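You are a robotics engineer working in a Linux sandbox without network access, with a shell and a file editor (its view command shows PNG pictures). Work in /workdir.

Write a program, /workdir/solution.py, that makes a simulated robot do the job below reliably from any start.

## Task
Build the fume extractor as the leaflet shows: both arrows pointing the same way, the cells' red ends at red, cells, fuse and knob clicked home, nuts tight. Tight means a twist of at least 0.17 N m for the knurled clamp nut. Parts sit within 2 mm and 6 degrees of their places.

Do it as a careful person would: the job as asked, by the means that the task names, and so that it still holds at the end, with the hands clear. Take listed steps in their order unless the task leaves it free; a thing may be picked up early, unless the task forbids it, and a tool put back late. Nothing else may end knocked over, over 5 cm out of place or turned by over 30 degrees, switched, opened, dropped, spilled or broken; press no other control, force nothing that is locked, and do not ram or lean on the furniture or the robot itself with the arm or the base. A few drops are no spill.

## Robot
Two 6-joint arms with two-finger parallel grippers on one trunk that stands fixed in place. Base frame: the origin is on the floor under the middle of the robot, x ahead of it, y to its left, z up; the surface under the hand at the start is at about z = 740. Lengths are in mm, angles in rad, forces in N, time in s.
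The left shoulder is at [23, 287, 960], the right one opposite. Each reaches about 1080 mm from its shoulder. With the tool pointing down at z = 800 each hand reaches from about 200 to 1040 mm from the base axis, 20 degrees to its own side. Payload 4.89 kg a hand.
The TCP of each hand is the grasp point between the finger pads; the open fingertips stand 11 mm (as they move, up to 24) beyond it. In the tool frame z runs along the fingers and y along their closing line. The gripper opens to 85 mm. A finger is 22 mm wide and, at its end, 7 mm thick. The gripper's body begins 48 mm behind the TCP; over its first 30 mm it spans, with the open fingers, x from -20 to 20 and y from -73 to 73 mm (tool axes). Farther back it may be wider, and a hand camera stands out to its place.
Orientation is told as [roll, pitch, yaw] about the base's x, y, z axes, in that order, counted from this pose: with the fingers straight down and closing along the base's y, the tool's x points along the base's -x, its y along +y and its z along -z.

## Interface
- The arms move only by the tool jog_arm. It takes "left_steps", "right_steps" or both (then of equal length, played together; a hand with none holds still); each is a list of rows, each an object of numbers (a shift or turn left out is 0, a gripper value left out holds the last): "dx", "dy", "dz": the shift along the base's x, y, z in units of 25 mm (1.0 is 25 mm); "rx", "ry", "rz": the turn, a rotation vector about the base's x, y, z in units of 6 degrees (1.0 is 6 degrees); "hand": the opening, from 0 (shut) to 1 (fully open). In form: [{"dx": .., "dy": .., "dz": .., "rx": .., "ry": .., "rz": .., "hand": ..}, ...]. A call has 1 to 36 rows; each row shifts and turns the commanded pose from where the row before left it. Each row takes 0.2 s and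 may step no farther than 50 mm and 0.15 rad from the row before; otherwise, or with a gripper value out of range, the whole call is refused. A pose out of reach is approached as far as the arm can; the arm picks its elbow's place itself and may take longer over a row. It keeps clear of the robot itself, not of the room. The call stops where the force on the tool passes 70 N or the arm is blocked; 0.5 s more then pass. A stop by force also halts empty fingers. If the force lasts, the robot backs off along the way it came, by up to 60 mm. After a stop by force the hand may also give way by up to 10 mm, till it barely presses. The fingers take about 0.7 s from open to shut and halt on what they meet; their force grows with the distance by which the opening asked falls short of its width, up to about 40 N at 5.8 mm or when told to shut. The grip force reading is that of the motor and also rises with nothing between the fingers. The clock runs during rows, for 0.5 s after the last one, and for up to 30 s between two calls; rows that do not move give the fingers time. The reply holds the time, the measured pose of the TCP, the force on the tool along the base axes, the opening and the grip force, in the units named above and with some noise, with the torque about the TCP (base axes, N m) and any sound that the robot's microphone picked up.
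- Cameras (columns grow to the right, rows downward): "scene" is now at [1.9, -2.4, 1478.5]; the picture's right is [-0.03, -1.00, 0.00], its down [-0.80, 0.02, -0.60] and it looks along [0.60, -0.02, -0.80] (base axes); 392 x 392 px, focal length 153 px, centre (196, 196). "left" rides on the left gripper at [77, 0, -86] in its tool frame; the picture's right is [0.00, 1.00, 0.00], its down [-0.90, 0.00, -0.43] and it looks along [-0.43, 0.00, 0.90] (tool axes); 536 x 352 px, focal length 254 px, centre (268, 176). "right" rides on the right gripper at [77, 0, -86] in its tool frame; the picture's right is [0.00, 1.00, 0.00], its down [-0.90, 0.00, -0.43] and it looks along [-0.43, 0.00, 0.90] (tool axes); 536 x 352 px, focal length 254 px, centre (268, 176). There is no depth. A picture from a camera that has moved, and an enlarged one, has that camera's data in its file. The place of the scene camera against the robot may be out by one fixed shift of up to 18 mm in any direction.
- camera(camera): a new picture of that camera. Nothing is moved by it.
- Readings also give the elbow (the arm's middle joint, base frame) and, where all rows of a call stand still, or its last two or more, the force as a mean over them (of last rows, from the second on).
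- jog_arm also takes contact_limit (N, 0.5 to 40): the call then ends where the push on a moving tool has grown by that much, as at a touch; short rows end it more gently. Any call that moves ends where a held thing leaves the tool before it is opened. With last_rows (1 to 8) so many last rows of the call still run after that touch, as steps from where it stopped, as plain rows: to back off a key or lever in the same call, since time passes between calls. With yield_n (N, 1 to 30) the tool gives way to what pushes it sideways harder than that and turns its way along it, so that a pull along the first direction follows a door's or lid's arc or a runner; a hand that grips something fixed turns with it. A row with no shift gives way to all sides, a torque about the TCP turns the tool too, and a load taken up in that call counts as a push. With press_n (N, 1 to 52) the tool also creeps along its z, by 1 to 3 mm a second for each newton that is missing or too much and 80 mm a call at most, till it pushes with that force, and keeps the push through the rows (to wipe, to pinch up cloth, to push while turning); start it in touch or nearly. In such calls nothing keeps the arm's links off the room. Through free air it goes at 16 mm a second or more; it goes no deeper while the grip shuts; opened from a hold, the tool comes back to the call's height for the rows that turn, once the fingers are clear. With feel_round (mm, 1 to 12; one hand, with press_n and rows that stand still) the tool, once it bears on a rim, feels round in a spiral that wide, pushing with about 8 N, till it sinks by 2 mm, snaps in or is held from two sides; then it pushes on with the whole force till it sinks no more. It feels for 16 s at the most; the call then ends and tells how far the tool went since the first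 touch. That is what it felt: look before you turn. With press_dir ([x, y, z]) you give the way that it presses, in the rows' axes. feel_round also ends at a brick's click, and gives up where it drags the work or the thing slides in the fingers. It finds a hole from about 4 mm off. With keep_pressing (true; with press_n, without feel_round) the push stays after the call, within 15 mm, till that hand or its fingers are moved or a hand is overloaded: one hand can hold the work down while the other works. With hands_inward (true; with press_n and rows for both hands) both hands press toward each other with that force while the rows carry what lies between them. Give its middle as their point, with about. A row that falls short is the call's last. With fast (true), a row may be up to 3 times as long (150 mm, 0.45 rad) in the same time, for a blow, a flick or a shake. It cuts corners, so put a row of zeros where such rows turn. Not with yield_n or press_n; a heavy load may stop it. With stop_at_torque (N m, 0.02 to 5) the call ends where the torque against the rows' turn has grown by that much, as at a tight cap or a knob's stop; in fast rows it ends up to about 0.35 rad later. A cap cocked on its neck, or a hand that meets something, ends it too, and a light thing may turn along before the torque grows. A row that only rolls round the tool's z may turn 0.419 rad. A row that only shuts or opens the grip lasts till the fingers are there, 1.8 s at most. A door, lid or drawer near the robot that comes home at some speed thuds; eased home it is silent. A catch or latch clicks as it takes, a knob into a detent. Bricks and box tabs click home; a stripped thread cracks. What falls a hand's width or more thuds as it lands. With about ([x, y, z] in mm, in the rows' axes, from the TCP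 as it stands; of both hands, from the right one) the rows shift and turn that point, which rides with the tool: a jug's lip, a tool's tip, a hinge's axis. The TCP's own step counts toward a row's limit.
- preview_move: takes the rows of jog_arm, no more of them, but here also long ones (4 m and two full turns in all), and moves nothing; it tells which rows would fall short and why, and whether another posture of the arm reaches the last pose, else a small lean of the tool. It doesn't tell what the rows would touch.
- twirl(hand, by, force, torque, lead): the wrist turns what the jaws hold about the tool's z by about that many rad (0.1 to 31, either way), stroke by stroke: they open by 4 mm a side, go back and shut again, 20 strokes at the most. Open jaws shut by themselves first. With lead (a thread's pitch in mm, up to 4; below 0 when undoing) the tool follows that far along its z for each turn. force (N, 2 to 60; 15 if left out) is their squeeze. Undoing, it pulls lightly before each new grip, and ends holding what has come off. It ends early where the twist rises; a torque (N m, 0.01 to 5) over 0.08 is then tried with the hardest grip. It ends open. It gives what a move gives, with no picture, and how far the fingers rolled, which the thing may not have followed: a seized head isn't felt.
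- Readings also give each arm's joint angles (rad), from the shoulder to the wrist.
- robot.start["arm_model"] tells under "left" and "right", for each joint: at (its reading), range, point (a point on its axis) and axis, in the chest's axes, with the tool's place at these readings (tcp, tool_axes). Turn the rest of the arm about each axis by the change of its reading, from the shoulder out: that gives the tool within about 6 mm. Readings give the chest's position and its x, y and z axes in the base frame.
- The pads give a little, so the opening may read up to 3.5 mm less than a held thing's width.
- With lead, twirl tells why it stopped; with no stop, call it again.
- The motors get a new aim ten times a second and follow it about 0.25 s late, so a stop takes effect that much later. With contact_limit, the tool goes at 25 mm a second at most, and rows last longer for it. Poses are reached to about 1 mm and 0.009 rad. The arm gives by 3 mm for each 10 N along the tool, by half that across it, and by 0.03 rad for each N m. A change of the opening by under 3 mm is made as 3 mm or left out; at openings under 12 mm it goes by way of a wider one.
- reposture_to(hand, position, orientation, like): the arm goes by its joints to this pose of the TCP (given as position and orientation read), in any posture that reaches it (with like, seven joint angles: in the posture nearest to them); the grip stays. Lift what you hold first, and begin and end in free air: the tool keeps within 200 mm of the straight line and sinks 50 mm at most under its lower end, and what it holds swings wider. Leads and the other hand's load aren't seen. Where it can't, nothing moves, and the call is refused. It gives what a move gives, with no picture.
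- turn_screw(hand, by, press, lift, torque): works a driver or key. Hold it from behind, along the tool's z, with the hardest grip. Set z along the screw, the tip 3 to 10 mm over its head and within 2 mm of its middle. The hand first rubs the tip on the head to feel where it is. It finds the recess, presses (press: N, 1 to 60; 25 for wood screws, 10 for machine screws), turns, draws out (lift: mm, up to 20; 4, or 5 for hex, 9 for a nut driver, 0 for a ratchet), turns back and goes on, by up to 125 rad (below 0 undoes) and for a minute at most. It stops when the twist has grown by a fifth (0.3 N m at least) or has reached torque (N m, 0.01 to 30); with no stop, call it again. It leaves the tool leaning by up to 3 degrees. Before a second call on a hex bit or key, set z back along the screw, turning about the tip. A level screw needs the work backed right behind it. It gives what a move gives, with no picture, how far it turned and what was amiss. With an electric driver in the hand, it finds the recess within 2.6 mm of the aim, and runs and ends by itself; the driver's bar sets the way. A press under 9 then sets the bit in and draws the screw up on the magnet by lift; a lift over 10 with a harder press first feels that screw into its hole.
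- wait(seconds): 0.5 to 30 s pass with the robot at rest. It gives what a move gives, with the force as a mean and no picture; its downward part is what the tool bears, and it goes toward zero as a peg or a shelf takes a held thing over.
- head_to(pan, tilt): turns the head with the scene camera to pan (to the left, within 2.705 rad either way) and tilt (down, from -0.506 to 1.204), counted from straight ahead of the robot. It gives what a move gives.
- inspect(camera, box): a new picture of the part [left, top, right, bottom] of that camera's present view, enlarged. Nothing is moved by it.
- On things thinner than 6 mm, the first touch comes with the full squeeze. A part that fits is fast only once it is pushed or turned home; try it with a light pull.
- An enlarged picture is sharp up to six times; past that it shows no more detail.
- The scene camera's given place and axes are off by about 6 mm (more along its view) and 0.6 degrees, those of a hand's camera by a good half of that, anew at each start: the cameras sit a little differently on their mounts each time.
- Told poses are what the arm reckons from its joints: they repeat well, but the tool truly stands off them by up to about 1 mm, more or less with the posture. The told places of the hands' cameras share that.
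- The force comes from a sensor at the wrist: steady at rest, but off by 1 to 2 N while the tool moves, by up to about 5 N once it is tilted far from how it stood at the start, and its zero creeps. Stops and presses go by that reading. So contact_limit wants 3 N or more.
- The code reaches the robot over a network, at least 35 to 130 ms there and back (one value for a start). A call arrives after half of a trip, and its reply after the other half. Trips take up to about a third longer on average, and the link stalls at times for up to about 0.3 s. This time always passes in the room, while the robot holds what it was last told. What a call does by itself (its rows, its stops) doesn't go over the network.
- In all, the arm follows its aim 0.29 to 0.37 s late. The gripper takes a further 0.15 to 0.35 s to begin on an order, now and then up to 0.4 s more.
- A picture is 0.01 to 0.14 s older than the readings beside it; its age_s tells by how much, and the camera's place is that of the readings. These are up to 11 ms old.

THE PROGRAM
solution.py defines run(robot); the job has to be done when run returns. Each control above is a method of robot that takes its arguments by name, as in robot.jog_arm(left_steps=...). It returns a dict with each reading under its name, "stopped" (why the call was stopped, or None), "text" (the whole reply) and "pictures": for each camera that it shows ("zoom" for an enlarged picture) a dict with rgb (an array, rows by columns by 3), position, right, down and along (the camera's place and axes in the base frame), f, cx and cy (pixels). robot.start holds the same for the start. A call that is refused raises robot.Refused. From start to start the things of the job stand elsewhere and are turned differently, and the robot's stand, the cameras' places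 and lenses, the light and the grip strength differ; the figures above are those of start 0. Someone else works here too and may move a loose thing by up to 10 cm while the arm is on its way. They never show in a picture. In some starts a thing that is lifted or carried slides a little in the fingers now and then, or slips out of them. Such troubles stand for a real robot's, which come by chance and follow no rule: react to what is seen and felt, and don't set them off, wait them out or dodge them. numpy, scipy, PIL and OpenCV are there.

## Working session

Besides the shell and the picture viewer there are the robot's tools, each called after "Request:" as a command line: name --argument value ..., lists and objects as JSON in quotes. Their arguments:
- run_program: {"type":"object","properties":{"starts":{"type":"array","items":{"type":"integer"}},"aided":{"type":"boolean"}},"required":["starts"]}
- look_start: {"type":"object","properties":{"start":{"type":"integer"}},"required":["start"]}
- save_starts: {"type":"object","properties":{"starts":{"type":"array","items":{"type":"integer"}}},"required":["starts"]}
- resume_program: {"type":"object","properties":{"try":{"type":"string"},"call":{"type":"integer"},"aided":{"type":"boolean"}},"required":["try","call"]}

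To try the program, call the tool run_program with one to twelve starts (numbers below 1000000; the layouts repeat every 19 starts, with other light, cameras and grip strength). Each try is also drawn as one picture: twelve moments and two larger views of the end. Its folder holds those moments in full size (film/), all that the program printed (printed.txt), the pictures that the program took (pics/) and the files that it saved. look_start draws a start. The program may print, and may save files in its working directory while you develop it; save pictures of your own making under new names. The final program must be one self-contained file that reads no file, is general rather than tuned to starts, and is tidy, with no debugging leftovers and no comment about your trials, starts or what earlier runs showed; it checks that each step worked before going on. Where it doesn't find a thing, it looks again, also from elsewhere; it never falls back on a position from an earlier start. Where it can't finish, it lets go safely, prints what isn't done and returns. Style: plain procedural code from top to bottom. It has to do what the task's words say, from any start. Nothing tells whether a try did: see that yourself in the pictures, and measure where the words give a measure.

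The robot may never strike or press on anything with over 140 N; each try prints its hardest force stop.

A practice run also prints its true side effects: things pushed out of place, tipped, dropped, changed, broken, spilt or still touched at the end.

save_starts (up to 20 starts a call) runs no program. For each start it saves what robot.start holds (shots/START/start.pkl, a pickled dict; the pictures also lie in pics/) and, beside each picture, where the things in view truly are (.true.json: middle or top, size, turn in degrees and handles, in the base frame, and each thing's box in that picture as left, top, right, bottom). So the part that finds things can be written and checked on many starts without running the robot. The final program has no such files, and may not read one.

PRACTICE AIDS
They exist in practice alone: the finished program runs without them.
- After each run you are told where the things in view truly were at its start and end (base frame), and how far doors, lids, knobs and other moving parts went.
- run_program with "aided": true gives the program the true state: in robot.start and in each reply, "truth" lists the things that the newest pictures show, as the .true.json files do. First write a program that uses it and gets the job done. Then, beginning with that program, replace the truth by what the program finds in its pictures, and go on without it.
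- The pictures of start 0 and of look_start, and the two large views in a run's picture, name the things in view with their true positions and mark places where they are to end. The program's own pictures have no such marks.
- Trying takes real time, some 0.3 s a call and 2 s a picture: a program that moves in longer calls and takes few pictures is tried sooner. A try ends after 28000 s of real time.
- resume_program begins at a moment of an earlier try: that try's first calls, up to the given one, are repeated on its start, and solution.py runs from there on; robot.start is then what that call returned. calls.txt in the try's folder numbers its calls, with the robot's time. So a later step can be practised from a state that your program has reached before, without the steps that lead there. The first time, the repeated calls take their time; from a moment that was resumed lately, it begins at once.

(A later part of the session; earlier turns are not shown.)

Request:
run_program --starts '[136,137,138,139,140,141,142,143,144,145,146,147]'

```text
start 136: the program ran to its end; ended at 1233 s after 625 calls; force stops 0; side effects: none; picture: runs/048_start136/film.png
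truly, at the start (base frame, mm): wire guard middle [643.0, 155.0, 780.0], turned 0.0 degrees; dust filter middle [745.0, 155.0, 780.0], turned 0.0 degrees; pleated filter middle [835.0, 155.0, 780.0], turned 0.0 degrees; carbon filter middle [599.0, 155.0, 780.0], turned 0.0 degrees; fan insert middle [836.0, 62.0, 780.0], turned -12.0 degrees; wire guard middle [789.0, 155.0, 780.0], turned 0.0 degrees; duct cover middle [781.0, -215.0, 767.0], turned 98.0 degrees; lithium cell middle [685.0, -165.0, 763.0], turned -90.0 degrees; knurled clamp nut middle [599.0, -145.0, 758.0], turned -90.0 degrees; lithium cell middle [645.0, -165.0, 763.0], turned -90.0 degrees; knurled clamp nut middle [507.0, -199.0, 748.0], turned -102.0 degrees; flat fuse middle [573.0, -33.0, 752.0], turned 115.0 degrees; speed control knob middle [520.0, -51.0, 748.0], turned 112.0 degrees; teal t-shirt middle [668.0, -579.0, 786.0], its own corners (two of the hem, then the upper outer ends) [[569.0, -536.0, 742.0], [601.0, -554.0, 741.0], [571.0, -618.0, 770.0], [571.0, -604.0, 744.0]], the middle of its top edge [726.0, -600.0, 818.0], 12% lying open; extractor housing middle [723.0, -5.0, 787.0], turned -90.0 degrees; extractor kit board middle [721.0, -5.0, 752.0], turned -90.0 degrees
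truly, at the end (base frame, mm): wire guard middle [756.0, 59.0, 785.0], turned 90.0 degrees; dust filter middle [756.0, 41.0, 785.0], turned 90.0 degrees; pleated filter middle [755.0, 17.0, 785.0], turned 90.0 degrees; carbon filter middle [756.0, -8.0, 785.0], turned 90.0 degrees; fan insert middle [755.0, -40.0, 785.0], turned -90.0 degrees; wire guard middle [756.0, -68.0, 785.0], turned 90.0 degrees; duct cover middle [756.0, -4.0, 829.0], turned -90.0 degrees; lithium cell middle [696.0, 32.0, 768.0], turned -90.0 degrees; knurled clamp nut middle [716.0, -62.0, 828.0], turned 17.0 degrees; lithium cell middle [663.0, 32.0, 768.0], turned -90.0 degrees; knurled clamp nut middle [795.0, 54.0, 828.0], turned 50.0 degrees; flat fuse middle [674.0, -32.0, 786.0], turned 91.0 degrees; speed control knob middle [674.0, -62.0, 784.0], turned 140.0 degrees; teal t-shirt middle [668.0, -579.0, 786.0], its own corners (two of the hem, then the upper outer ends) [[569.0, -536.0, 742.0], [601.0, -554.0, 741.0], [571.0, -618.0, 770.0], [571.0, -604.0, 744.0]], the middle of its top edge [726.0, -600.0, 818.0], 12% lying open; yellow towel middle [711.0, 381.0, 762.0], its own corners [[763.0, 493.0, 747.0], [667.0, 480.0, 741.0], [650.0, 423.0, 749.0], [789.0, 289.0, 741.0]], 20% lying open
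The fume extractor is built.

start 137: the program ran to its end; ended at 1230 s after 634 calls; force stops 0; side effects: none; picture: runs/048_start137/film.png
truly, at the start (base frame, mm): wire guard middle [643.0, 255.0, 780.0], turned 0.0 degrees; dust filter middle [745.0, 255.0, 780.0], turned 0.0 degrees; pleated filter middle [835.0, 255.0, 780.0], turned 0.0 degrees; carbon filter middle [599.0, 255.0, 780.0], turned 0.0 degrees; fan insert middle [689.0, 329.0, 777.0], turned -141.0 degrees; wire guard middle [789.0, 255.0, 780.0], turned 0.0 degrees; duct cover middle [773.0, -79.0, 771.0], turned -76.0 degrees; lithium cell middle [685.0, -65.0, 763.0], turned -90.0 degrees; knurled clamp nut middle [557.0, -49.0, 751.0], turned -92.0 degrees; lithium cell middle [645.0, -65.0, 763.0], turned -90.0 degrees; knurled clamp nut middle [504.0, -96.0, 748.0], turned 145.0 degrees; flat fuse middle [561.0, 52.0, 742.0], turned -9.0 degrees; speed control knob middle [599.0, 3.0, 758.0], turned -90.0 degrees; yellow towel middle [711.0, 481.0, 762.0], its own corners [[763.0, 593.0, 747.0], [667.0, 580.0, 741.0], [650.0, 523.0, 749.0], [789.0, 389.0, 741.0]], 20% lying open; extractor housing middle [723.0, 95.0, 787.0], turned -90.0 degrees; extractor kit board middle [721.0, 95.0, 752.0], turned -90.0 degrees
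truly, at the end (base frame, mm): wire guard middle [755.0, 159.0, 785.0], turned 90.0 degrees; dust filter middle [756.0, 140.0, 785.0], turned 90.0 degrees; pleated filter middle [755.0, 117.0, 785.0], turned 90.0 degrees; carbon filter middle [755.0, 91.0, 785.0], turned 90.0 degrees; fan insert middle [755.0, 60.0, 785.0], turned -90.0 degrees; wire guard middle [756.0, 32.0, 785.0], turned 90.0 degrees; duct cover middle [755.0, 95.0, 829.0], turned -90.0 degrees; lithium cell middle [695.0, 131.0, 768.0], turned -90.0 degrees; knurled clamp nut middle [716.0, 37.0, 828.0], turned -9.0 degrees; lithium cell middle [662.0, 131.0, 768.0], turned -90.0 degrees; knurled clamp nut middle [795.0, 153.0, 828.0], turned -54.0 degrees; flat fuse middle [673.0, 67.0, 786.0], turned 90.0 degrees; speed control knob middle [673.0, 37.0, 784.0], turned 9.0 degrees; teal t-shirt middle [668.0, -479.0, 786.0], its own corners (two of the hem, then the upper outer ends) [[569.0, -436.0, 742.0], [601.0, -454.0, 741.0], [571.0, -518.0, 770.0], [571.0, -504.0, 744.0]], the middle of its top edge [726.0, -500.0, 818.0], 12% lying open; yellow towel middle [711.0, 481.0, 762.0], its own corners [[763.0, 593.0, 747.0], [667.0, 580.0, 741.0], [650.0, 523.0, 749.0], [789.0, 389.0, 741.0]], 20% lying open
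The fume extractor is built.

start 138: the program ran to its end; ended at 1205 s after 642 calls; force stops 0; side effects: none; picture: runs/048_start138/film.png
truly, at the start (base frame, mm): wire guard middle [543.0, 55.0, 780.0], turned 0.0 degrees; dust filter middle [645.0, 55.0, 780.0], turned 0.0 degrees; pleated filter middle [735.0, 55.0, 780.0], turned 0.0 degrees; carbon filter middle [499.0, 55.0, 780.0], turned 0.0 degrees; fan insert middle [589.0, 112.0, 780.0], turned -115.0 degrees; wire guard middle [689.0, 55.0, 780.0], turned 0.0 degrees; duct cover middle [689.0, -265.0, 771.0], turned 0.0 degrees; lithium cell middle [586.0, -265.0, 763.0], turned -90.0 degrees; knurled clamp nut middle [461.0, -238.0, 749.0], turned -10.0 degrees; lithium cell middle [524.0, -252.0, 759.0], turned -32.0 degrees; knurled clamp nut middle [444.0, -364.0, 748.0], turned -56.0 degrees; flat fuse middle [435.0, -110.0, 742.0], turned 179.0 degrees; speed control knob middle [438.0, -200.0, 748.0], turned -89.0 degrees; extractor housing middle [623.0, -105.0, 787.0], turned -90.0 degrees; extractor kit board middle [621.0, -105.0, 752.0], turned -90.0 degrees; yellow towel middle [611.0, 281.0, 762.0], its own corners [[663.0, 392.0, 747.0], [567.0, 380.0, 741.0], [550.0, 323.0, 749.0], [689.0, 189.0, 741.0]], 20% lying open
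truly, at the end (base frame, mm): wire guard middle [655.0, -41.0, 785.0], turned 90.0 degrees; dust filter middle [655.0, -59.0, 785.0], turned 90.0 degrees; pleated filter middle [656.0, -83.0, 785.0], turned 90.0 degrees; carbon filter middle [655.0, -109.0, 785.0], turned 90.0 degrees; fan insert middle [655.0, -140.0, 785.0], turned -90.0 degrees; wire guard middle [655.0, -169.0, 785.0], turned 90.0 degrees; duct cover middle [655.0, -105.0, 829.0], turned 90.0 degrees; lithium cell middle [595.0, -69.0, 768.0], turned -90.0 degrees; knurled clamp nut middle [616.0, -163.0, 828.0], turned 135.0 degrees; lithium cell middle [562.0, -69.0, 768.0], turned -90.0 degrees; knurled clamp nut middle [695.0, -47.0, 828.0], turned 98.0 degrees; flat fuse middle [573.0, -133.0, 786.0], turned 90.0 degrees; speed control knob middle [573.0, -163.0, 784.0], turned -24.0 degrees; teal t-shirt middle [568.0, -679.0, 786.0], its own corners (two of the hem, then the upper outer ends) [[469.0, -636.0, 742.0], [501.0, -654.0, 741.0], [471.0, -718.0, 770.0], [471.0, -704.0, 744.0]], the middle of its top edge [626.0, -700.0, 818.0], 12% lying open; yellow towel middle [611.0, 281.0, 762.0], its own corners [[663.0, 392.0, 747.0], [567.0, 380.0, 741.0], [550.0, 323.0, 749.0], [689.0, 189.0, 741.0]], 20% lying open
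The fume extractor is built.

start 139: the program ran to its end; ended at 1312 s after 731 calls; force stops 0; side effects: none; picture: runs/048_start139/film.png
truly, at the start (base frame, mm): wire guard middle [543.0, 205.0, 780.0], turned 0.0 degrees; dust filter middle [645.0, 205.0, 780.0], turned 0.0 degrees; pleated filter middle [735.0, 205.0, 780.0], turned 0.0 degrees; carbon filter middle [499.0, 205.0, 780.0], turned 0.0 degrees; fan insert middle [593.0, 205.0, 780.0], turned 0.0 degrees; wire guard middle [689.0, 205.0, 780.0], turned 0.0 degrees; duct cover middle [679.0, -184.0, 764.0], turned -77.0 degrees; lithium cell middle [585.0, -115.0, 763.0], turned -90.0 degrees; knurled clamp nut middle [456.0, -124.0, 748.0], turned -111.0 degrees; lithium cell middle [545.0, -115.0, 763.0], turned -90.0 degrees; knurled clamp nut middle [506.0, -170.0, 758.0], turned 69.0 degrees; flat fuse middle [413.0, 78.0, 742.0], turned 36.0 degrees; speed control knob middle [456.0, -56.0, 750.0], turned -67.0 degrees; yellow towel middle [611.0, 431.0, 762.0], its own corners [[663.0, 542.0, 747.0], [567.0, 530.0, 741.0], [550.0, 473.0, 749.0], [689.0, 339.0, 741.0]], 20% lying open; extractor housing middle [623.0, 45.0, 787.0], turned -90.0 degrees; extractor kit board middle [621.0, 45.0, 752.0], turned -90.0 degrees
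truly, at the end (base frame, mm): wire guard middle [655.0, 109.0, 785.0], turned 90.0 degrees; dust filter middle [655.0, 91.0, 785.0], turned 90.0 degrees; pleated filter middle [655.0, 67.0, 785.0], turned 90.0 degrees; carbon filter middle [656.0, 41.0, 785.0], turned 90.0 degrees; fan insert middle [655.0, 10.0, 785.0], turned -90.0 degrees; wire guard middle [655.0, -18.0, 785.0], turned 90.0 degrees; duct cover middle [656.0, 46.0, 829.0], turned 90.0 degrees; lithium cell middle [595.0, 81.0, 768.0], turned -90.0 degrees; knurled clamp nut middle [616.0, -13.0, 828.0], turned 7.0 degrees; lithium cell middle [562.0, 82.0, 768.0], turned -89.0 degrees; knurled clamp nut middle [695.0, 103.0, 828.0], turned -143.0 degrees; flat fuse middle [573.0, 18.0, 786.0], turned 91.0 degrees; speed control knob middle [573.0, -12.0, 784.0], turned 111.0 degrees; teal t-shirt middle [568.0, -529.0, 786.0], its own corners (two of the hem, then the upper outer ends) [[469.0, -486.0, 742.0], [501.0, -505.0, 741.0], [471.0, -569.0, 770.0], [471.0, -554.0, 744.0]], the middle of its top edge [626.0, -550.0, 818.0], 12% lying open; yellow towel middle [611.0, 431.0, 762.0], its own corners [[663.0, 542.0, 747.0], [567.0, 530.0, 741.0], [550.0, 473.0, 749.0], [689.0, 339.0, 741.0]], 20% lying open
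The fume extractor is built.

start 140: the program ran to its end; ended at 1451 s after 803 calls; force stops 0; side effects: none; picture: runs/048_start140/film.png
truly, at the start (base frame, mm): wire guard middle [593.0, 205.0, 780.0], turned 0.0 degrees; dust filter middle [695.0, 205.0, 780.0], turned 0.0 degrees; pleated filter middle [785.0, 205.0, 780.0], turned 0.0 degrees; carbon filter middle [549.0, 205.0, 780.0], turned 0.0 degrees; fan insert middle [643.0, 205.0, 780.0], turned 0.0 degrees; wire guard middle [739.0, 205.0, 780.0], turned 0.0 degrees; duct cover middle [739.0, -115.0, 771.0], turned 0.0 degrees; lithium cell middle [635.0, -115.0, 763.0], turned -90.0 degrees; knurled clamp nut middle [500.0, -98.0, 748.0], turned 120.0 degrees; lithium cell middle [595.0, -115.0, 763.0], turned -90.0 degrees; knurled clamp nut middle [501.0, -176.0, 748.0], turned -64.0 degrees; flat fuse middle [467.0, 135.0, 742.0], turned 17.0 degrees; speed control knob middle [536.0, -35.0, 758.0], turned 6.0 degrees; yellow towel middle [661.0, 431.0, 762.0], its own corners [[713.0, 542.0, 747.0], [617.0, 530.0, 741.0], [600.0, 473.0, 749.0], [739.0, 339.0, 741.0]], 20% lying open; teal t-shirt middle [618.0, -529.0, 786.0], its own corners (two of the hem, then the upper outer ends) [[519.0, -486.0, 742.0], [551.0, -505.0, 741.0], [521.0, -569.0, 770.0], [521.0, -554.0, 744.0]], the middle of its top edge [676.0, -550.0, 818.0], 12% lying open; extractor housing middle [673.0, 45.0, 787.0], turned -90.0 degrees
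truly, at the end (base frame, mm): wire guard middle [705.0, 108.0, 785.0], turned 90.0 degrees; dust filter middle [706.0, 90.0, 785.0], turned 90.0 degrees; pleated filter middle [705.0, 66.0, 785.0], turned 90.0 degrees; carbon filter middle [705.0, 40.0, 785.0], turned 90.0 degrees; fan insert middle [705.0, 9.0, 785.0], turned -90.0 degrees; wire guard middle [705.0, -19.0, 785.0], turned 90.0 degrees; duct cover middle [705.0, 45.0, 829.0], turned 90.0 degrees; lithium cell middle [645.0, 81.0, 768.0], turned -90.0 degrees; knurled clamp nut middle [666.0, -13.0, 828.0], turned -160.0 degrees; lithium cell middle [612.0, 81.0, 768.0], turned -90.0 degrees; knurled clamp nut middle [745.0, 103.0, 828.0], turned 18.0 degrees; flat fuse middle [623.0, 17.0, 786.0], turned 90.0 degrees; speed control knob middle [623.0, -13.0, 784.0], turned 37.0 degrees; teal t-shirt middle [618.0, -529.0, 786.0], its own corners (two of the hem, then the upper outer ends) [[519.0, -486.0, 742.0], [551.0, -505.0, 741.0], [521.0, -569.0, 770.0], [521.0, -554.0, 744.0]], the middle of its top edge [676.0, -550.0, 818.0], 12% lying open; yellow towel middle [661.0, 431.0, 762.0], its own corners [[713.0, 542.0, 746.0], [617.0, 530.0, 741.0], [600.0, 473.0, 749.0], [739.0, 339.0, 741.0]], 20% lying open
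The fume extractor is built.

start 141: the program ran to its end; ended at 1249 s after 639 calls; force stops 0; side effects: none; picture: runs/048_start141/film.png
truly, at the start (base frame, mm): wire guard middle [593.0, 105.0, 780.0], turned 0.0 degrees; dust filter middle [695.0, 105.0, 780.0], turned 0.0 degrees; pleated filter middle [785.0, 105.0, 780.0], turned 0.0 degrees; carbon filter middle [549.0, 105.0, 780.0], turned 0.0 degrees; fan insert middle [643.0, 105.0, 780.0], turned 0.0 degrees; wire guard middle [739.0, 105.0, 780.0], turned 0.0 degrees; duct cover middle [739.0, -215.0, 771.0], turned 0.0 degrees; lithium cell middle [635.0, -215.0, 763.0], turned -90.0 degrees; knurled clamp nut middle [457.0, -220.0, 748.0], turned 129.0 degrees; lithium cell middle [595.0, -215.0, 763.0], turned -90.0 degrees; knurled clamp nut middle [550.0, -320.0, 748.0], turned 16.0 degrees; flat fuse middle [530.0, -92.0, 752.0], turned 92.0 degrees; speed control knob middle [500.0, -113.0, 748.0], turned -35.0 degrees; yellow towel middle [661.0, 331.0, 762.0], its own corners [[713.0, 442.0, 747.0], [617.0, 430.0, 741.0], [600.0, 373.0, 749.0], [739.0, 239.0, 741.0]], 20% lying open; extractor housing middle [673.0, -55.0, 787.0], turned -90.0 degrees; extractor kit board middle [671.0, -55.0, 752.0], turned -90.0 degrees
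truly, at the end (base frame, mm): wire guard middle [705.0, 8.0, 785.0], turned 90.0 degrees; dust filter middle [706.0, -10.0, 785.0], turned 90.0 degrees; pleated filter middle [705.0, -34.0, 785.0], turned 89.0 degrees; carbon filter middle [705.0, -60.0, 785.0], turned 90.0 degrees; fan insert middle [705.0, -91.0, 785.0], turned -91.0 degrees; wire guard middle [705.0, -119.0, 785.0], turned 90.0 degrees; duct cover middle [705.0, -55.0, 829.0], turned 90.0 degrees; lithium cell middle [645.0, -19.0, 768.0], turned -91.0 degrees; knurled clamp nut middle [665.0, -113.0, 828.0], turned -133.0 degrees; lithium cell middle [612.0, -19.0, 768.0], turned -90.0 degrees; knurled clamp nut middle [745.0, 2.0, 828.0], turned 157.0 degrees; flat fuse middle [623.0, -83.0, 786.0], turned 90.0 degrees; speed control knob middle [623.0, -113.0, 784.0], turned 23.0 degrees; teal t-shirt middle [618.0, -629.0, 786.0], its own corners (two of the hem, then the upper outer ends) [[519.0, -586.0, 742.0], [551.0, -605.0, 741.0], [521.0, -669.0, 770.0], [521.0, -654.0, 744.0]], the middle of its top edge [676.0, -650.0, 818.0], 12% lying open; yellow towel middle [661.0, 331.0, 762.0], its own corners [[713.0, 442.0, 747.0], [617.0, 430.0, 741.0], [600.0, 373.0, 749.0], [739.0, 239.0, 741.0]], 20% lying open
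The fume extractor is built.

start 142: the program ran to its end; ended at 1250 s after 662 calls; force stops 0; side effects: none; picture: runs/048_start142/film.png
truly, at the start (base frame, mm): wire guard middle [593.0, 155.0, 780.0], turned 0.0 degrees; dust filter middle [695.0, 155.0, 780.0], turned 0.0 degrees; pleated filter middle [785.0, 155.0, 780.0], turned 0.0 degrees; carbon filter middle [549.0, 155.0, 780.0], turned 0.0 degrees; fan insert middle [643.0, 155.0, 780.0], turned 0.0 degrees; wire guard middle [739.0, 155.0, 780.0], turned 0.0 degrees; duct cover middle [739.0, -165.0, 771.0], turned 0.0 degrees; lithium cell middle [635.0, -165.0, 763.0], turned -90.0 degrees; knurled clamp nut middle [474.0, -151.0, 748.0], turned 78.0 degrees; lithium cell middle [595.0, -165.0, 763.0], turned -90.0 degrees; knurled clamp nut middle [547.0, -234.0, 749.0], turned -139.0 degrees; flat fuse middle [571.0, -23.0, 752.0], turned -179.0 degrees; speed control knob middle [495.0, -93.0, 748.0], turned -158.0 degrees; yellow towel middle [661.0, 381.0, 762.0], its own corners [[713.0, 492.0, 747.0], [617.0, 480.0, 741.0], [600.0, 423.0, 749.0], [739.0, 289.0, 741.0]], 20% lying open; extractor housing middle [673.0, -5.0, 787.0], turned -90.0 degrees; extractor kit board middle [671.0, -5.0, 752.0], turned -90.0 degrees
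truly, at the end (base frame, mm): wire guard middle [704.0, 58.0, 785.0], turned 90.0 degrees; dust filter middle [705.0, 40.0, 785.0], turned 90.0 degrees; pleated filter middle [704.0, 16.0, 785.0], turned 90.0 degrees; carbon filter middle [705.0, -10.0, 785.0], turned 90.0 degrees; fan insert middle [705.0, -41.0, 785.0], turned -90.0 degrees; wire guard middle [705.0, -69.0, 785.0], turned 90.0 degrees; duct cover middle [705.0, -6.0, 829.0], turned 90.0 degrees; lithium cell middle [645.0, 31.0, 768.0], turned -90.0 degrees; knurled clamp nut middle [744.0, 53.0, 828.0], turned -141.0 degrees; lithium cell middle [612.0, 31.0, 768.0], turned -89.0 degrees; knurled clamp nut middle [665.0, -63.0, 828.0], turned 6.0 degrees; flat fuse middle [623.0, -33.0, 786.0], turned 90.0 degrees; speed control knob middle [623.0, -63.0, 784.0], turned 160.0 degrees; yellow towel middle [661.0, 381.0, 762.0], its own corners [[713.0, 492.0, 747.0], [617.0, 480.0, 741.0], [600.0, 423.0, 749.0], [739.0, 289.0, 741.0]], 20% lying open; teal t-shirt middle [618.0, -579.0, 786.0], its own corners (two of the hem, then the upper outer ends) [[519.0, -536.0, 742.0], [551.0, -555.0, 741.0], [521.0, -619.0, 770.0], [521.0, -604.0, 744.0]], the middle of its top edge [676.0, -600.0, 818.0], 12% lying open
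The fume extractor is built.

start 143: the program ran to its end; ended at 1377 s after 763 calls; force stops 0; side effects: none; picture: runs/048_start143/film.png
truly, at the start (base frame, mm): wire guard middle [593.0, 255.0, 780.0], turned 0.0 degrees; dust filter middle [695.0, 255.0, 780.0], turned 0.0 degrees; pleated filter middle [785.0, 255.0, 780.0], turned 0.0 degrees; carbon filter middle [549.0, 255.0, 780.0], turned 0.0 degrees; fan insert middle [735.0, 360.0, 753.0], turned 90.0 degrees; wire guard middle [739.0, 255.0, 780.0], turned 0.0 degrees; duct cover middle [739.0, -65.0, 771.0], turned 0.0 degrees; lithium cell middle [635.0, -65.0, 763.0], turned -90.0 degrees; knurled clamp nut middle [493.0, -43.0, 748.0], turned -164.0 degrees; lithium cell middle [595.0, -65.0, 763.0], turned -90.0 degrees; knurled clamp nut middle [472.0, -115.0, 748.0], turned 130.0 degrees; flat fuse middle [466.0, 103.0, 742.0], turned 22.0 degrees; speed control knob middle [536.0, -7.0, 758.0], turned -123.0 degrees; yellow towel middle [661.0, 481.0, 762.0], its own corners [[713.0, 592.0, 746.0], [617.0, 580.0, 741.0], [600.0, 523.0, 749.0], [739.0, 390.0, 741.0]], 20% lying open; extractor housing middle [673.0, 95.0, 787.0], turned -90.0 degrees; extractor kit board middle [671.0, 95.0, 752.0], turned -90.0 degrees
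truly, at the end (base frame, mm): wire guard middle [706.0, 159.0, 785.0], turned 90.0 degrees; dust filter middle [706.0, 141.0, 785.0], turned 90.0 degrees; pleated filter middle [706.0, 117.0, 785.0], turned 90.0 degrees; carbon filter middle [706.0, 91.0, 785.0], turned 90.0 degrees; fan insert middle [706.0, 59.0, 785.0], turned -90.0 degrees; wire guard middle [706.0, 32.0, 785.0], turned 90.0 degrees; duct cover middle [705.0, 96.0, 829.0], turned 90.0 degrees; lithium cell middle [645.0, 132.0, 768.0], turned -90.0 degrees; knurled clamp nut middle [666.0, 38.0, 828.0], turned -60.0 degrees; lithium cell middle [613.0, 132.0, 768.0], turned -90.0 degrees; knurled clamp nut middle [745.0, 154.0, 828.0], turned -112.0 degrees; flat fuse middle [623.0, 68.0, 786.0], turned 90.0 degrees; speed control knob middle [623.0, 38.0, 784.0], turned -94.0 degrees; teal t-shirt middle [618.0, -479.0, 786.0], its own corners (two of the hem, then the upper outer ends) [[519.0, -436.0, 742.0], [551.0, -455.0, 741.0], [521.0, -519.0, 770.0], [521.0, -504.0, 744.0]], the middle of its top edge [676.0, -500.0, 818.0], 12% lying open; yellow towel middle [661.0, 481.0, 762.0], its own corners [[713.0, 592.0, 746.0], [617.0, 580.0, 741.0], [600.0, 523.0, 749.0], [739.0, 390.0, 741.0]], 20% lying open
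The fume extractor is built.

start 144: the program ran to its end; ended at 1461 s after 752 calls; force stops 0; side effects: none; picture: runs/048_start144/film.png
truly, at the start (base frame, mm): wire guard middle [693.0, 105.0, 780.0], turned 0.0 degrees; dust filter middle [795.0, 105.0, 780.0], turned 0.0 degrees; pleated filter middle [885.0, 105.0, 780.0], turned 0.0 degrees; carbon filter middle [649.0, 105.0, 780.0], turned 0.0 degrees; fan insert middle [868.0, 218.0, 752.0], turned 178.0 degrees; wire guard middle [839.0, 105.0, 780.0], turned 0.0 degrees; duct cover middle [839.0, -215.0, 771.0], turned 0.0 degrees; lithium cell middle [735.0, -215.0, 763.0], turned -90.0 degrees; knurled clamp nut middle [589.0, -192.0, 748.0], turned -153.0 degrees; lithium cell middle [695.0, -215.0, 763.0], turned -90.0 degrees; knurled clamp nut middle [575.0, -272.0, 748.0], turned -13.0 degrees; flat fuse middle [544.0, -78.0, 742.0], turned 52.0 degrees; speed control knob middle [554.0, -138.0, 748.0], turned 75.0 degrees; yellow towel middle [761.0, 331.0, 762.0], its own corners [[813.0, 442.0, 746.0], [717.0, 430.0, 741.0], [700.0, 373.0, 749.0], [839.0, 239.0, 741.0]], 20% lying open
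truly, at the end (base frame, mm): wire guard middle [805.0, -119.0, 785.0], turned -90.0 degrees; dust filter middle [805.0, -10.0, 785.0], turned 90.0 degrees; fan insert middle [805.0, -91.0, 785.0], turned -90.0 degrees; wire guard middle [805.0, 8.0, 785.0], turned 90.0 degrees; duct cover middle [805.0, -55.0, 829.0], turned 90.0 degrees; lithium cell middle [745.0, -19.0, 768.0], turned -91.0 degrees; knurled clamp nut middle [765.0, -113.0, 828.0], turned 127.0 degrees; lithium cell middle [712.0, -19.0, 768.0], turned -90.0 degrees; knurled clamp nut middle [844.0, 3.0, 828.0], turned 107.0 degrees; flat fuse middle [723.0, -83.0, 786.0], turned 90.0 degrees; speed control knob middle [722.0, -113.0, 784.0], turned 125.0 degrees; teal t-shirt middle [718.0, -629.0, 786.0], its own corners (two of the hem, then the upper outer ends) [[619.0, -586.0, 742.0], [651.0, -605.0, 741.0], [621.0, -669.0, 770.0], [621.0, -654.0, 744.0]], the middle of its top edge [776.0, -650.0, 818.0], 12% lying open; yellow towel middle [761.0, 331.0, 762.0], its own corners [[813.0, 442.0, 746.0], [717.0, 430.0, 741.0], [700.0, 373.0, 749.0], [839.0, 239.0, 741.0]], 20% lying open
The fume extractor is built.

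start 145: the program ran to its end; ended at 1302 s after 642 calls; force stops 0; side effects: none; picture: runs/048_start145/film.png
truly, at the start (base frame, mm): wire guard middle [693.0, 155.0, 780.0], turned 0.0 degrees; dust filter middle [795.0, 155.0, 780.0], turned 0.0 degrees; pleated filter middle [885.0, 155.0, 780.0], turned 0.0 degrees; carbon filter middle [649.0, 155.0, 780.0], turned 0.0 degrees; fan insert middle [743.0, 155.0, 780.0], turned 0.0 degrees; wire guard middle [839.0, 155.0, 780.0], turned 0.0 degrees; duct cover middle [839.0, -165.0, 771.0], turned 0.0 degrees; lithium cell middle [735.0, -165.0, 763.0], turned -90.0 degrees; knurled clamp nut middle [573.0, -149.0, 748.0], turned 45.0 degrees; lithium cell middle [695.0, -165.0, 763.0], turned -90.0 degrees; knurled clamp nut middle [580.0, -215.0, 748.0], turned -66.0 degrees; flat fuse middle [669.0, -62.0, 752.0], turned 86.0 degrees; speed control knob middle [642.0, -109.0, 758.0], turned -80.0 degrees; yellow towel middle [761.0, 381.0, 762.0], its own corners [[813.0, 492.0, 747.0], [717.0, 480.0, 741.0], [700.0, 423.0, 749.0], [839.0, 289.0, 741.0]], 20% lying open
truly, at the end (base frame, mm): wire guard middle [806.0, 59.0, 785.0], turned 90.0 degrees; dust filter middle [806.0, 41.0, 785.0], turned 90.0 degrees; pleated filter middle [806.0, 17.0, 785.0], turned 90.0 degrees; carbon filter middle [806.0, -9.0, 785.0], turned 90.0 degrees; fan insert middle [806.0, -40.0, 785.0], turned -90.0 degrees; wire guard middle [806.0, -68.0, 785.0], turned 90.0 degrees; duct cover middle [806.0, -4.0, 829.0], turned 90.0 degrees; lithium cell middle [746.0, 32.0, 768.0], turned -91.0 degrees; knurled clamp nut middle [766.0, -62.0, 828.0], turned -178.0 degrees; lithium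 cell middle [713.0, 32.0, 768.0], turned -90.0 degrees; knurled clamp nut middle [845.0, 54.0, 828.0], turned 57.0 degrees; flat fuse middle [724.0, -32.0, 786.0], turned 90.0 degrees; speed control knob middle [724.0, -62.0, 784.0], turned -41.0 degrees; teal t-shirt middle [718.0, -579.0, 786.0], its own corners (two of the hem, then the upper outer ends) [[619.0, -536.0, 742.0], [651.0, -555.0, 741.0], [621.0, -619.0, 770.0], [621.0, -604.0, 744.0]], the middle of its top edge [776.0, -600.0, 818.0], 12% lying open; yellow towel middle [761.0, 381.0, 762.0], its own corners [[813.0, 492.0, 747.0], [717.0, 480.0, 741.0], [700.0, 423.0, 749.0], [839.0, 289.0, 741.0]], 20% lying open
The fume extractor is built.

start 146: the program ran to its end; ended at 1361 s after 694 calls; force stops 0; side effects: none; picture: runs/048_start146/film.png
truly, at the start (base frame, mm): wire guard middle [543.0, 205.0, 780.0], turned 0.0 degrees; dust filter middle [645.0, 205.0, 780.0], turned 0.0 degrees; pleated filter middle [735.0, 205.0, 780.0], turned 0.0 degrees; carbon filter middle [499.0, 205.0, 780.0], turned 0.0 degrees; fan insert middle [600.0, 170.0, 780.0], turned 89.0 degrees; wire guard middle [689.0, 205.0, 780.0], turned 0.0 degrees; duct cover middle [689.0, -115.0, 771.0], turned 0.0 degrees; lithium cell middle [585.0, -115.0, 763.0], turned -90.0 degrees; knurled clamp nut middle [410.0, -104.0, 748.0], turned -5.0 degrees; lithium cell middle [503.0, -99.0, 759.0], turned -80.0 degrees; knurled clamp nut middle [461.0, -189.0, 748.0], turned -107.0 degrees; flat fuse middle [414.0, 82.0, 742.0], turned -81.0 degrees; speed control knob middle [444.0, -57.0, 748.0], turned 78.0 degrees; extractor housing middle [623.0, 45.0, 787.0], turned -90.0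 degrees; teal t-shirt middle [568.0, -529.0, 786.0], its own corners (two of the hem, then the upper outer ends) [[469.0, -486.0, 742.0], [501.0, -505.0, 741.0], [471.0, -569.0, 770.0], [471.0, -554.0, 744.0]], the middle of its top edge [626.0, -550.0, 818.0], 12% lying open; extractor kit board middle [621.0, 45.0, 752.0], turned -90.0 degrees
truly, at the end (base frame, mm): wire guard middle [655.0, 109.0, 785.0], turned -90.0 degrees; dust filter middle [656.0, 91.0, 785.0], turned 90.0 degrees; pleated filter middle [656.0, 67.0, 785.0], turned 90.0 degrees; carbon filter middle [655.0, 41.0, 785.0], turned 90.0 degrees; fan insert middle [656.0, 10.0, 785.0], turned -90.0 degrees; wire guard middle [656.0, -18.0, 785.0], turned 90.0 degrees; duct cover middle [655.0, 45.0, 829.0], turned 90.0 degrees; lithium cell middle [595.0, 81.0, 768.0], turned -90.0 degrees; knurled clamp nut middle [616.0, -13.0, 828.0], turned 101.0 degrees; lithium cell middle [562.0, 81.0, 768.0], turned -90.0 degrees; knurled clamp nut middle [695.0, 103.0, 828.0], turned 70.0 degrees; flat fuse middle [574.0, 17.0, 786.0], turned 90.0 degrees; speed control knob middle [574.0, -13.0, 784.0], turned -9.0 degrees; teal t-shirt middle [568.0, -529.0, 786.0], its own corners (two of the hem, then the upper outer ends) [[469.0, -486.0, 742.0], [501.0, -505.0, 741.0], [471.0, -569.0, 770.0], [471.0, -554.0, 744.0]], the middle of its top edge [626.0, -550.0, 818.0], 12% lying open; yellow towel middle [611.0, 431.0, 762.0], its own corners [[663.0, 542.0, 747.0], [567.0, 530.0, 741.0], [550.0, 473.0, 749.0], [689.0, 339.0, 741.0]], 20% lying open
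The fume extractor is built.

start 147: the program ran to its end; ended at 1270 s after 643 calls; force stops 0; side effects: none; picture: runs/048_start147/film.png
truly, at the start (base frame, mm): wire guard middle [593.0, 205.0, 780.0], turned 0.0 degrees; dust filter middle [695.0, 205.0, 780.0], turned 0.0 degrees; pleated filter middle [785.0, 205.0, 780.0], turned 0.0 degrees; carbon filter middle [549.0, 205.0, 780.0], turned 0.0 degrees; fan insert middle [642.0, 248.0, 780.0], turned 68.0 degrees; wire guard middle [739.0, 205.0, 780.0], turned 0.0 degrees; duct cover middle [756.0, -143.0, 769.0], turned 92.0 degrees; lithium cell middle [680.0, -93.0, 759.0], turned -84.0 degrees; knurled clamp nut middle [475.0, -85.0, 748.0], turned 36.0 degrees; lithium cell middle [595.0, -115.0, 763.0], turned -90.0 degrees; knurled clamp nut middle [508.0, -188.0, 748.0], turned 18.0 degrees; flat fuse middle [564.0, -16.0, 752.0], turned 42.0 degrees; speed control knob middle [549.0, -47.0, 758.0], turned -90.0 degrees; yellow towel middle [661.0, 431.0, 762.0], its own corners [[713.0, 542.0, 747.0], [617.0, 530.0, 741.0], [600.0, 473.0, 749.0], [739.0, 339.0, 741.0]], 20% lying open; extractor housing middle [673.0, 45.0, 787.0], turned -90.0 degrees; extractor kit board middle [671.0, 45.0, 752.0], turned -90.0 degrees
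truly, at the end (base frame, mm): wire guard middle [706.0, 109.0, 785.0], turned 90.0 degrees; dust filter middle [705.0, 91.0, 785.0], turned 90.0 degrees; pleated filter middle [705.0, 67.0, 785.0], turned 90.0 degrees; carbon filter middle [705.0, 41.0, 785.0], turned 90.0 degrees; fan insert middle [706.0, 10.0, 785.0], turned -90.0 degrees; wire guard middle [706.0, -18.0, 785.0], turned 90.0 degrees; duct cover middle [705.0, 45.0, 829.0], turned 90.0 degrees; lithium cell middle [646.0, 81.0, 768.0], turned -91.0 degrees; knurled clamp nut middle [666.0, -13.0, 828.0], turned 130.0 degrees; lithium cell middle [613.0, 81.0, 768.0], turned -90.0 degrees; knurled clamp nut middle [745.0, 103.0, 828.0], turned -122.0 degrees; flat fuse middle [624.0, 17.0, 786.0], turned 90.0 degrees; speed control knob middle [624.0, -13.0, 784.0], turned -116.0 degrees; teal t-shirt middle [618.0, -529.0, 786.0], its own corners (two of the hem, then the upper outer ends) [[519.0, -486.0, 742.0], [551.0, -505.0, 741.0], [521.0, -569.0, 770.0], [521.0, -554.0, 744.0]], the middle of its top edge [676.0, -550.0, 818.0], 12% lying open; yellow towel middle [661.0, 431.0, 762.0], its own corners [[713.0, 542.0, 747.0], [617.0, 530.0, 741.0], [600.0, 473.0, 749.0], [739.0, 339.0, 741.0]], 20% lying open
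The fume extractor is built.
```

```bash
cd /workdir; md5sum solution.py final_candidate1.txt; wc -l solution.py; for s in 139 140 143 144 146; do echo "== $s"; d=$(ls -d runs/048_start$s); ls $d; cat $d/printed.txt | tail -20; grep -c "" $d/calls.txt; grep " camera" $d/calls.txt | wc -l; done
```

```text
ab89493773f5392018e28141532a6e13  solution.py
ab89493773f5392018e28141532a6e13  final_candidate1.txt
1823 solution.py
== 139
calls.txt
film
film.png
pics
printed.txt
solution.py
The fume extractor is built.
731
7
== 140
calls.txt
film
film.png
pics
printed.txt
solution.py
The fume extractor is built.
803
17
== 143
calls.txt
film
film.png
pics
printed.txt
solution.py
The fume extractor is built.
763
8
== 144
calls.txt
film
film.png
pics
printed.txt
solution.py
The fume extractor is built.
752
8
== 146
calls.txt
film
film.png
pics
printed.txt
solution.py
The fume extractor is built.
694
5
```

```bash
cd /workdir; ls runs/048_start144/pics | tr '\n' ' '; echo; head -40 runs/048_start144/calls.txt | cut -c1-200; cat mont.py
```

```text
000_left.json 000_left.png 000_right.json 000_right.png 000_scene.json 000_scene.png 001_zoom.json 001_zoom.png 002_zoom.json 002_zoom.png 003_left.json 003_left.png 004_right.json 004_right.png 008_zoom.json 008_zoom.png 011_zoom.json 011_zoom.png 013_zoom.json 013_zoom.png 016_zoom.json 016_zoom.png 018_zoom.json 018_zoom.png 019_zoom.json 019_zoom.png 024_zoom.json 024_zoom.png 026_zoom.json 026_zoom.png 029_zoom.json 029_zoom.png 031_zoom.json 031_zoom.png 034_zoom.json 034_zoom.png 035_zoom.json 035_zoom.png 037_right.json 037_right.png 038_zoom.json 038_zoom.png 039_zoom.json 039_zoom.png 040_zoom.json 040_zoom.png 041_zoom.json 041_zoom.png 043_zoom.json 043_zoom.png 044_zoom.json 044_zoom.png 045_zoom.json 045_zoom.png 047_zoom.json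 047_zoom.png 048_zoom.json 048_zoom.png 049_zoom.json 049_zoom.png 050_zoom.json 050_zoom.png 053_right.json 053_right.png 054_zoom.json 054_zoom.png 055_zoom.json 055_zoom.png 056_zoom.json 056_zoom.png 057_zoom.json 057_zoom.png 058_zoom.json 058_zoom.png 060_zoom.json 060_zoom.png 064_left.json 064_left.png 065_zoom.json 065_zoom.png 066_zoom.json 066_zoom.png 067_zoom.json 067_zoom.png 068_zoom.json 068_zoom.png 069_zoom.json 069_zoom.png 072_zoom.json 072_zoom.png 074_zoom.json 074_zoom.png 078_zoom.json 078_zoom.png 097_zoom.json 097_zoom.png 100_zoom.json 100_zoom.png 105_zoom.json 105_zoom.png 114_zoom.json 114_zoom.png 115_zoom.json 115_zoom.png 116_zoom.json 116_zoom.png 120_zoom.json 120_zoom.png 121_zoom.json 121_zoom.png 122_zoom.json 122_zoom.png 125_zoom.json 125_zoom.png 126_zoom.json 126_zoom.png 127_zoom.json 127_zoom.png 130_zoom.json 130_zoom.png 131_zoom.json 131_zoom.png 133_zoom.json 133_zoom.png 136_zoom.json 136_zoom.png 137_zoom.json 137_zoom.png 138_zoom.json 138_zoom.png 147_zoom.json 147_zoom.png 150_zoom.json 150_zoom.png 151_zoom.json 151_zoom.png 155_zoom.json 155_zoom.png 157_zoom.json 157_zoom.png 161_zoom.json 161_zoom.png 170_zoom.json 170_zoom.png 171_zoom.json 171_zoom.png 172_zoom.json 172_zoom.png 175_zoom.json 175_zoom.png 176_zoom.json 176_zoom.png 177_zoom.json 177_zoom.png 180_zoom.json 180_zoom.png 181_zoom.json 181_zoom.png 182_zoom.json 182_zoom.png 185_zoom.json 185_zoom.png 186_zoom.json 186_zoom.png 187_zoom.json 187_zoom.png 196_zoom.json 196_zoom.png 199_zoom.json 199_zoom.png 200_zoom.json 200_zoom.png 202_zoom.json 202_zoom.png 204_zoom.json 204_zoom.png 208_zoom.json 208_zoom.png 217_zoom.json 217_zoom.png 218_zoom.json 218_zoom.png 219_zoom.json 219_zoom.png 222_zoom.json 222_zoom.png 223_zoom.json 223_zoom.png 224_zoom.json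 224_zoom.png 233_zoom.json 233_zoom.png 235_zoom.json 235_zoom.png 236_zoom.json 236_zoom.png 238_zoom.json 238_zoom.png 240_zoom.json 240_zoom.png 245_zoom.json 245_zoom.png 253_zoom.json 253_zoom.png 254_zoom.json 254_zoom.png 255_zoom.json 255_zoom.png 258_zoom.json 258_zoom.png 259_zoom.json 259_zoom.png 260_zoom.json 260_zoom.png 263_zoom.json 263_zoom.png 264_zoom.json 264_zoom.png 265_zoom.json 265_zoom.png 268_zoom.json 268_zoom.png 269_zoom.json 269_zoom.png 270_zoom.json 270_zoom.png 279_zoom.json 279_zoom.png 281_zoom.json 281_zoom.png 282_zoom.json 282_zoom.png 286_zoom.json 286_zoom.png 288_zoom.json 288_zoom.png 292_zoom.json 292_zoom.png 303_zoom.json 303_zoom.png 306_zoom.json 306_zoom.png 308_zoom.json 308_zoom.png 310_zoom.json 310_zoom.png 314_zoom.json 314_zoom.png 325_zoom.json 325_zoom.png 328_zoom.json 328_zoom.png 332_zoom.json 332_zoom.png 341_zoom.json 341_zoom.png 342_zoom.json 342_zoom.png 343_zoom.json 343_zoom.png 346_zoom.json 346_zoom.png 347_zoom.json 347_zoom.png 348_zoom.json 348_zoom.png 351_zoom.json 351_zoom.png 352_zoom.json 352_zoom.png 353_zoom.json 353_zoom.png 356_zoom.json 356_zoom.png 357_zoom.json 357_zoom.png 358_zoom.json 358_zoom.png 366_zoom.json 366_zoom.png 369_zoom.json 369_zoom.png 370_zoom.json 370_zoom.png 373_zoom.json 373_zoom.png 375_zoom.json 375_zoom.png 378_zoom.json 378_zoom.png 387_zoom.json 387_zoom.png 388_zoom.json 388_zoom.png 389_zoom.json 389_zoom.png 392_zoom.json 392_zoom.png 393_zoom.json 393_zoom.png 394_zoom.json 394_zoom.png 397_zoom.json 397_zoom.png 398_zoom.json 398_zoom.png 399_zoom.json 399_zoom.png 407_zoom.json 407_zoom.png 409_zoom.json 409_zoom.png 410_zoom.json 410_zoom.png 414_zoom.json 414_zoom.png 416_zoom.json 416_zoom.png 419_zoom.json 419_zoom.png 428_zoom.json 428_zoom.png 429_zoom.json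 429_zoom.png 430_zoom.json 430_zoom.png 433_zoom.json 433_zoom.png 434_zoom.json 434_zoom.png 435_zoom.json 435_zoom.png 438_zoom.json 438_zoom.png 439_zoom.json 439_zoom.png 440_zoom.json 440_zoom.png 443_zoom.json 443_zoom.png 444_zoom.json 444_zoom.png 445_zoom.json 445_zoom.png 448_zoom.json 448_zoom.png 449_zoom.json 449_zoom.png 450_zoom.json 450_zoom.png 458_zoom.json 458_zoom.png 461_zoom.json 461_zoom.png 462_zoom.json 462_zoom.png 472_zoom.json 472_zoom.png 474_zoom.json 474_zoom.png 475_zoom.json 475_zoom.png 477_zoom.json 477_zoom.png 480_zoom.json 480_zoom.png 483_zoom.json 483_zoom.png 491_zoom.json 491_zoom.png 492_zoom.json 492_zoom.png 493_zoom.json 493_zoom.png 496_zoom.json 496_zoom.png 497_zoom.json 497_zoom.png 498_zoom.json 498_zoom.png 501_zoom.json 501_zoom.png 502_zoom.json 502_zoom.png 503_zoom.json 503_zoom.png 512_zoom.json 512_zoom.png 514_zoom.json 514_zoom.png 515_zoom.json 515_zoom.png 517_zoom.json 517_zoom.png 519_zoom.json 519_zoom.png 522_zoom.json 522_zoom.png 532_zoom.json 532_zoom.png 533_zoom.json 533_zoom.png 534_zoom.json 534_zoom.png 537_zoom.json 537_zoom.png 538_zoom.json 538_zoom.png 539_zoom.json 539_zoom.png 542_zoom.json 542_zoom.png 543_zoom.json 543_zoom.png 544_zoom.json 544_zoom.png 547_zoom.json 547_zoom.png 548_zoom.json 548_zoom.png 549_zoom.json 549_zoom.png 555_zoom.json 555_zoom.png 557_zoom.json 557_zoom.png 558_zoom.json 558_zoom.png 568_zoom.json 568_zoom.png 570_zoom.json 570_zoom.png 571_zoom.json 571_zoom.png 573_zoom.json 573_zoom.png 575_zoom.json 575_zoom.png 578_zoom.json 578_zoom.png 587_zoom.json 587_zoom.png 588_zoom.json 588_zoom.png 589_zoom.json 589_zoom.png 592_zoom.json 592_zoom.png 593_zoom.json 593_zoom.png 594_zoom.json 594_zoom.png 597_zoom.json 597_zoom.png 598_zoom.json 598_zoom.png 599_zoom.json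 599_zoom.png 602_zoom.json 602_zoom.png 603_zoom.json 603_zoom.png 604_zoom.json 604_zoom.png 614_zoom.json 614_zoom.png 616_zoom.json 616_zoom.png 617_zoom.json 617_zoom.png 619_zoom.json 619_zoom.png 621_zoom.json 621_zoom.png 625_zoom.json 625_zoom.png 632_zoom.json 632_zoom.png 633_zoom.json 633_zoom.png 634_zoom.json 634_zoom.png 637_zoom.json 637_zoom.png 638_zoom.json 638_zoom.png 639_zoom.json 639_zoom.png 642_zoom.json 642_zoom.png 643_zoom.json 643_zoom.png 644_zoom.json 644_zoom.png 647_zoom.json 647_zoom.png 648_zoom.json 648_zoom.png 649_zoom.json 649_zoom.png 656_zoom.json 656_zoom.png 658_zoom.json 658_zoom.png 659_zoom.json 659_zoom.png 662_zoom.json 662_zoom.png 664_zoom.json 664_zoom.png 667_zoom.json 667_zoom.png 680_zoom.json 680_zoom.png 682_zoom.json 682_zoom.png 686_zoom.json 686_zoom.png 689_zoom.json 689_zoom.png 691_zoom.json 691_zoom.png 693_right.json 693_right.png 694_zoom.json 694_zoom.png 695_zoom.json 695_zoom.png 696_zoom.json 696_zoom.png 698_right.json 698_right.png 701_left.json 701_left.png 703_zoom.json 703_zoom.png 705_zoom.json 705_zoom.png 709_zoom.json 709_zoom.png 722_zoom.json 722_zoom.png 724_zoom.json 724_zoom.png 727_zoom.json 727_zoom.png 733_zoom.json 733_zoom.png 734_zoom.json 734_zoom.png 735_zoom.json 735_zoom.png 738_zoom.json 738_zoom.png 739_zoom.json 739_zoom.png 740_zoom.json 740_zoom.png 743_zoom.json 743_zoom.png 744_zoom.json 744_zoom.png 745_zoom.json 745_zoom.png 756_zoom.json 756_zoom.png 758_zoom.json 758_zoom.png 759_zoom.json 759_zoom.png 762_zoom.json 762_zoom.png 764_zoom.json 764_zoom.png 767_zoom.json 767_zoom.png 776_zoom.json 776_zoom.png 777_zoom.json 777_zoom.png 778_zoom.json 778_zoom.png 781_zoom.json 781_zoom.png 782_zoom.json 782_zoom.png 783_zoom.json 783_zoom.png 786_zoom.json 786_zoom.png 787_zoom.json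 787_zoom.png 788_zoom.json 788_zoom.png 791_zoom.json 791_zoom.png 792_zoom.json 792_zoom.png 793_zoom.json 793_zoom.png 796_zoom.json 796_zoom.png 797_zoom.json 797_zoom.png 798_zoom.json 798_zoom.png 809_zoom.json 809_zoom.png 811_zoom.json 811_zoom.png 812_zoom.json 812_zoom.png 
1 0.1 s inspect
2 0.2 s inspect
3 0.4 s camera
4 0.5 s camera
5 5.1 s jog_arm
6 8.9 s jog_arm
7 8.9 s inspect
8 11.8 s jog_arm
9 11.8 s inspect
10 14.8 s jog_arm
11 14.9 s inspect
12 17.7 s jog_arm
13 17.7 s inspect
14 20.6 s jog_arm
15 20.6 s inspect
16 20.8 s inspect
17 26.7 s jog_arm
18 32.5 s jog_arm
19 32.5 s inspect
20 35.6 s jog_arm
21 35.6 s inspect
22 38.5 s jog_arm
23 38.5 s inspect
24 41.5 s jog_arm
25 41.6 s inspect
26 44.6 s jog_arm
27 44.6 s inspect
28 44.9 s inspect
29 47.2 s jog_arm
30 47.2 s camera
31 47.4 s inspect
32 48.3 s inspect
33 49.4 s inspect
34 49.8 s inspect
35 51.8 s inspect
36 53.0 s inspect
37 55.1 s inspect
38 56.4 s inspect
39 57.2 s inspect
40 58.2 s inspect
import sys
from PIL import Image, ImageDraw
def mont(out,files,cols=3,scale=1):
    ims=[Image.open(f).convert('RGB') for f in files]
    w=int(max(i.width for i in ims)*scale); h=int(max(i.height for i in ims)*scale)
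    rows=(len(ims)+cols-1)//cols
    W=Image.new('RGB',(w*cols,h*rows))
    for k,(im,f) in enumerate(zip(ims,files)):
        if scale!=1: im=im.resize((int(im.width*scale),int(im.height*scale)),Image.LANCZOS)
        d=ImageDraw.Draw(im); d.text((3,3),'/'.join(f.split('/')[-3:])[-45:],fill=(255,255,0))
        W.paste(im,((k%cols)*w,(k//cols)*h))
    W.save(out)
if __name__=='__main__':
    mont(sys.argv[1],sys.argv[4:],int(sys.argv[2]),float(sys.argv[3]))
```

```bash
cd /workdir; d=runs/048_start144; ls $d/film; python3 mont.py m144.jpg 3 0.6 $d/film/*; python3 - <<'E'
from PIL import Image
print(Image.open('/workdir/m144.jpg').size)
E
```

```text
00_0s.png
01_38s.png
02_96s.png
03_142s.png
04_225s.png
05_317s.png
06_488s.png
07_672s.png
08_827s.png
09_970s.png
10_1267s.png
11_1461s.png
(1152, 960)
```

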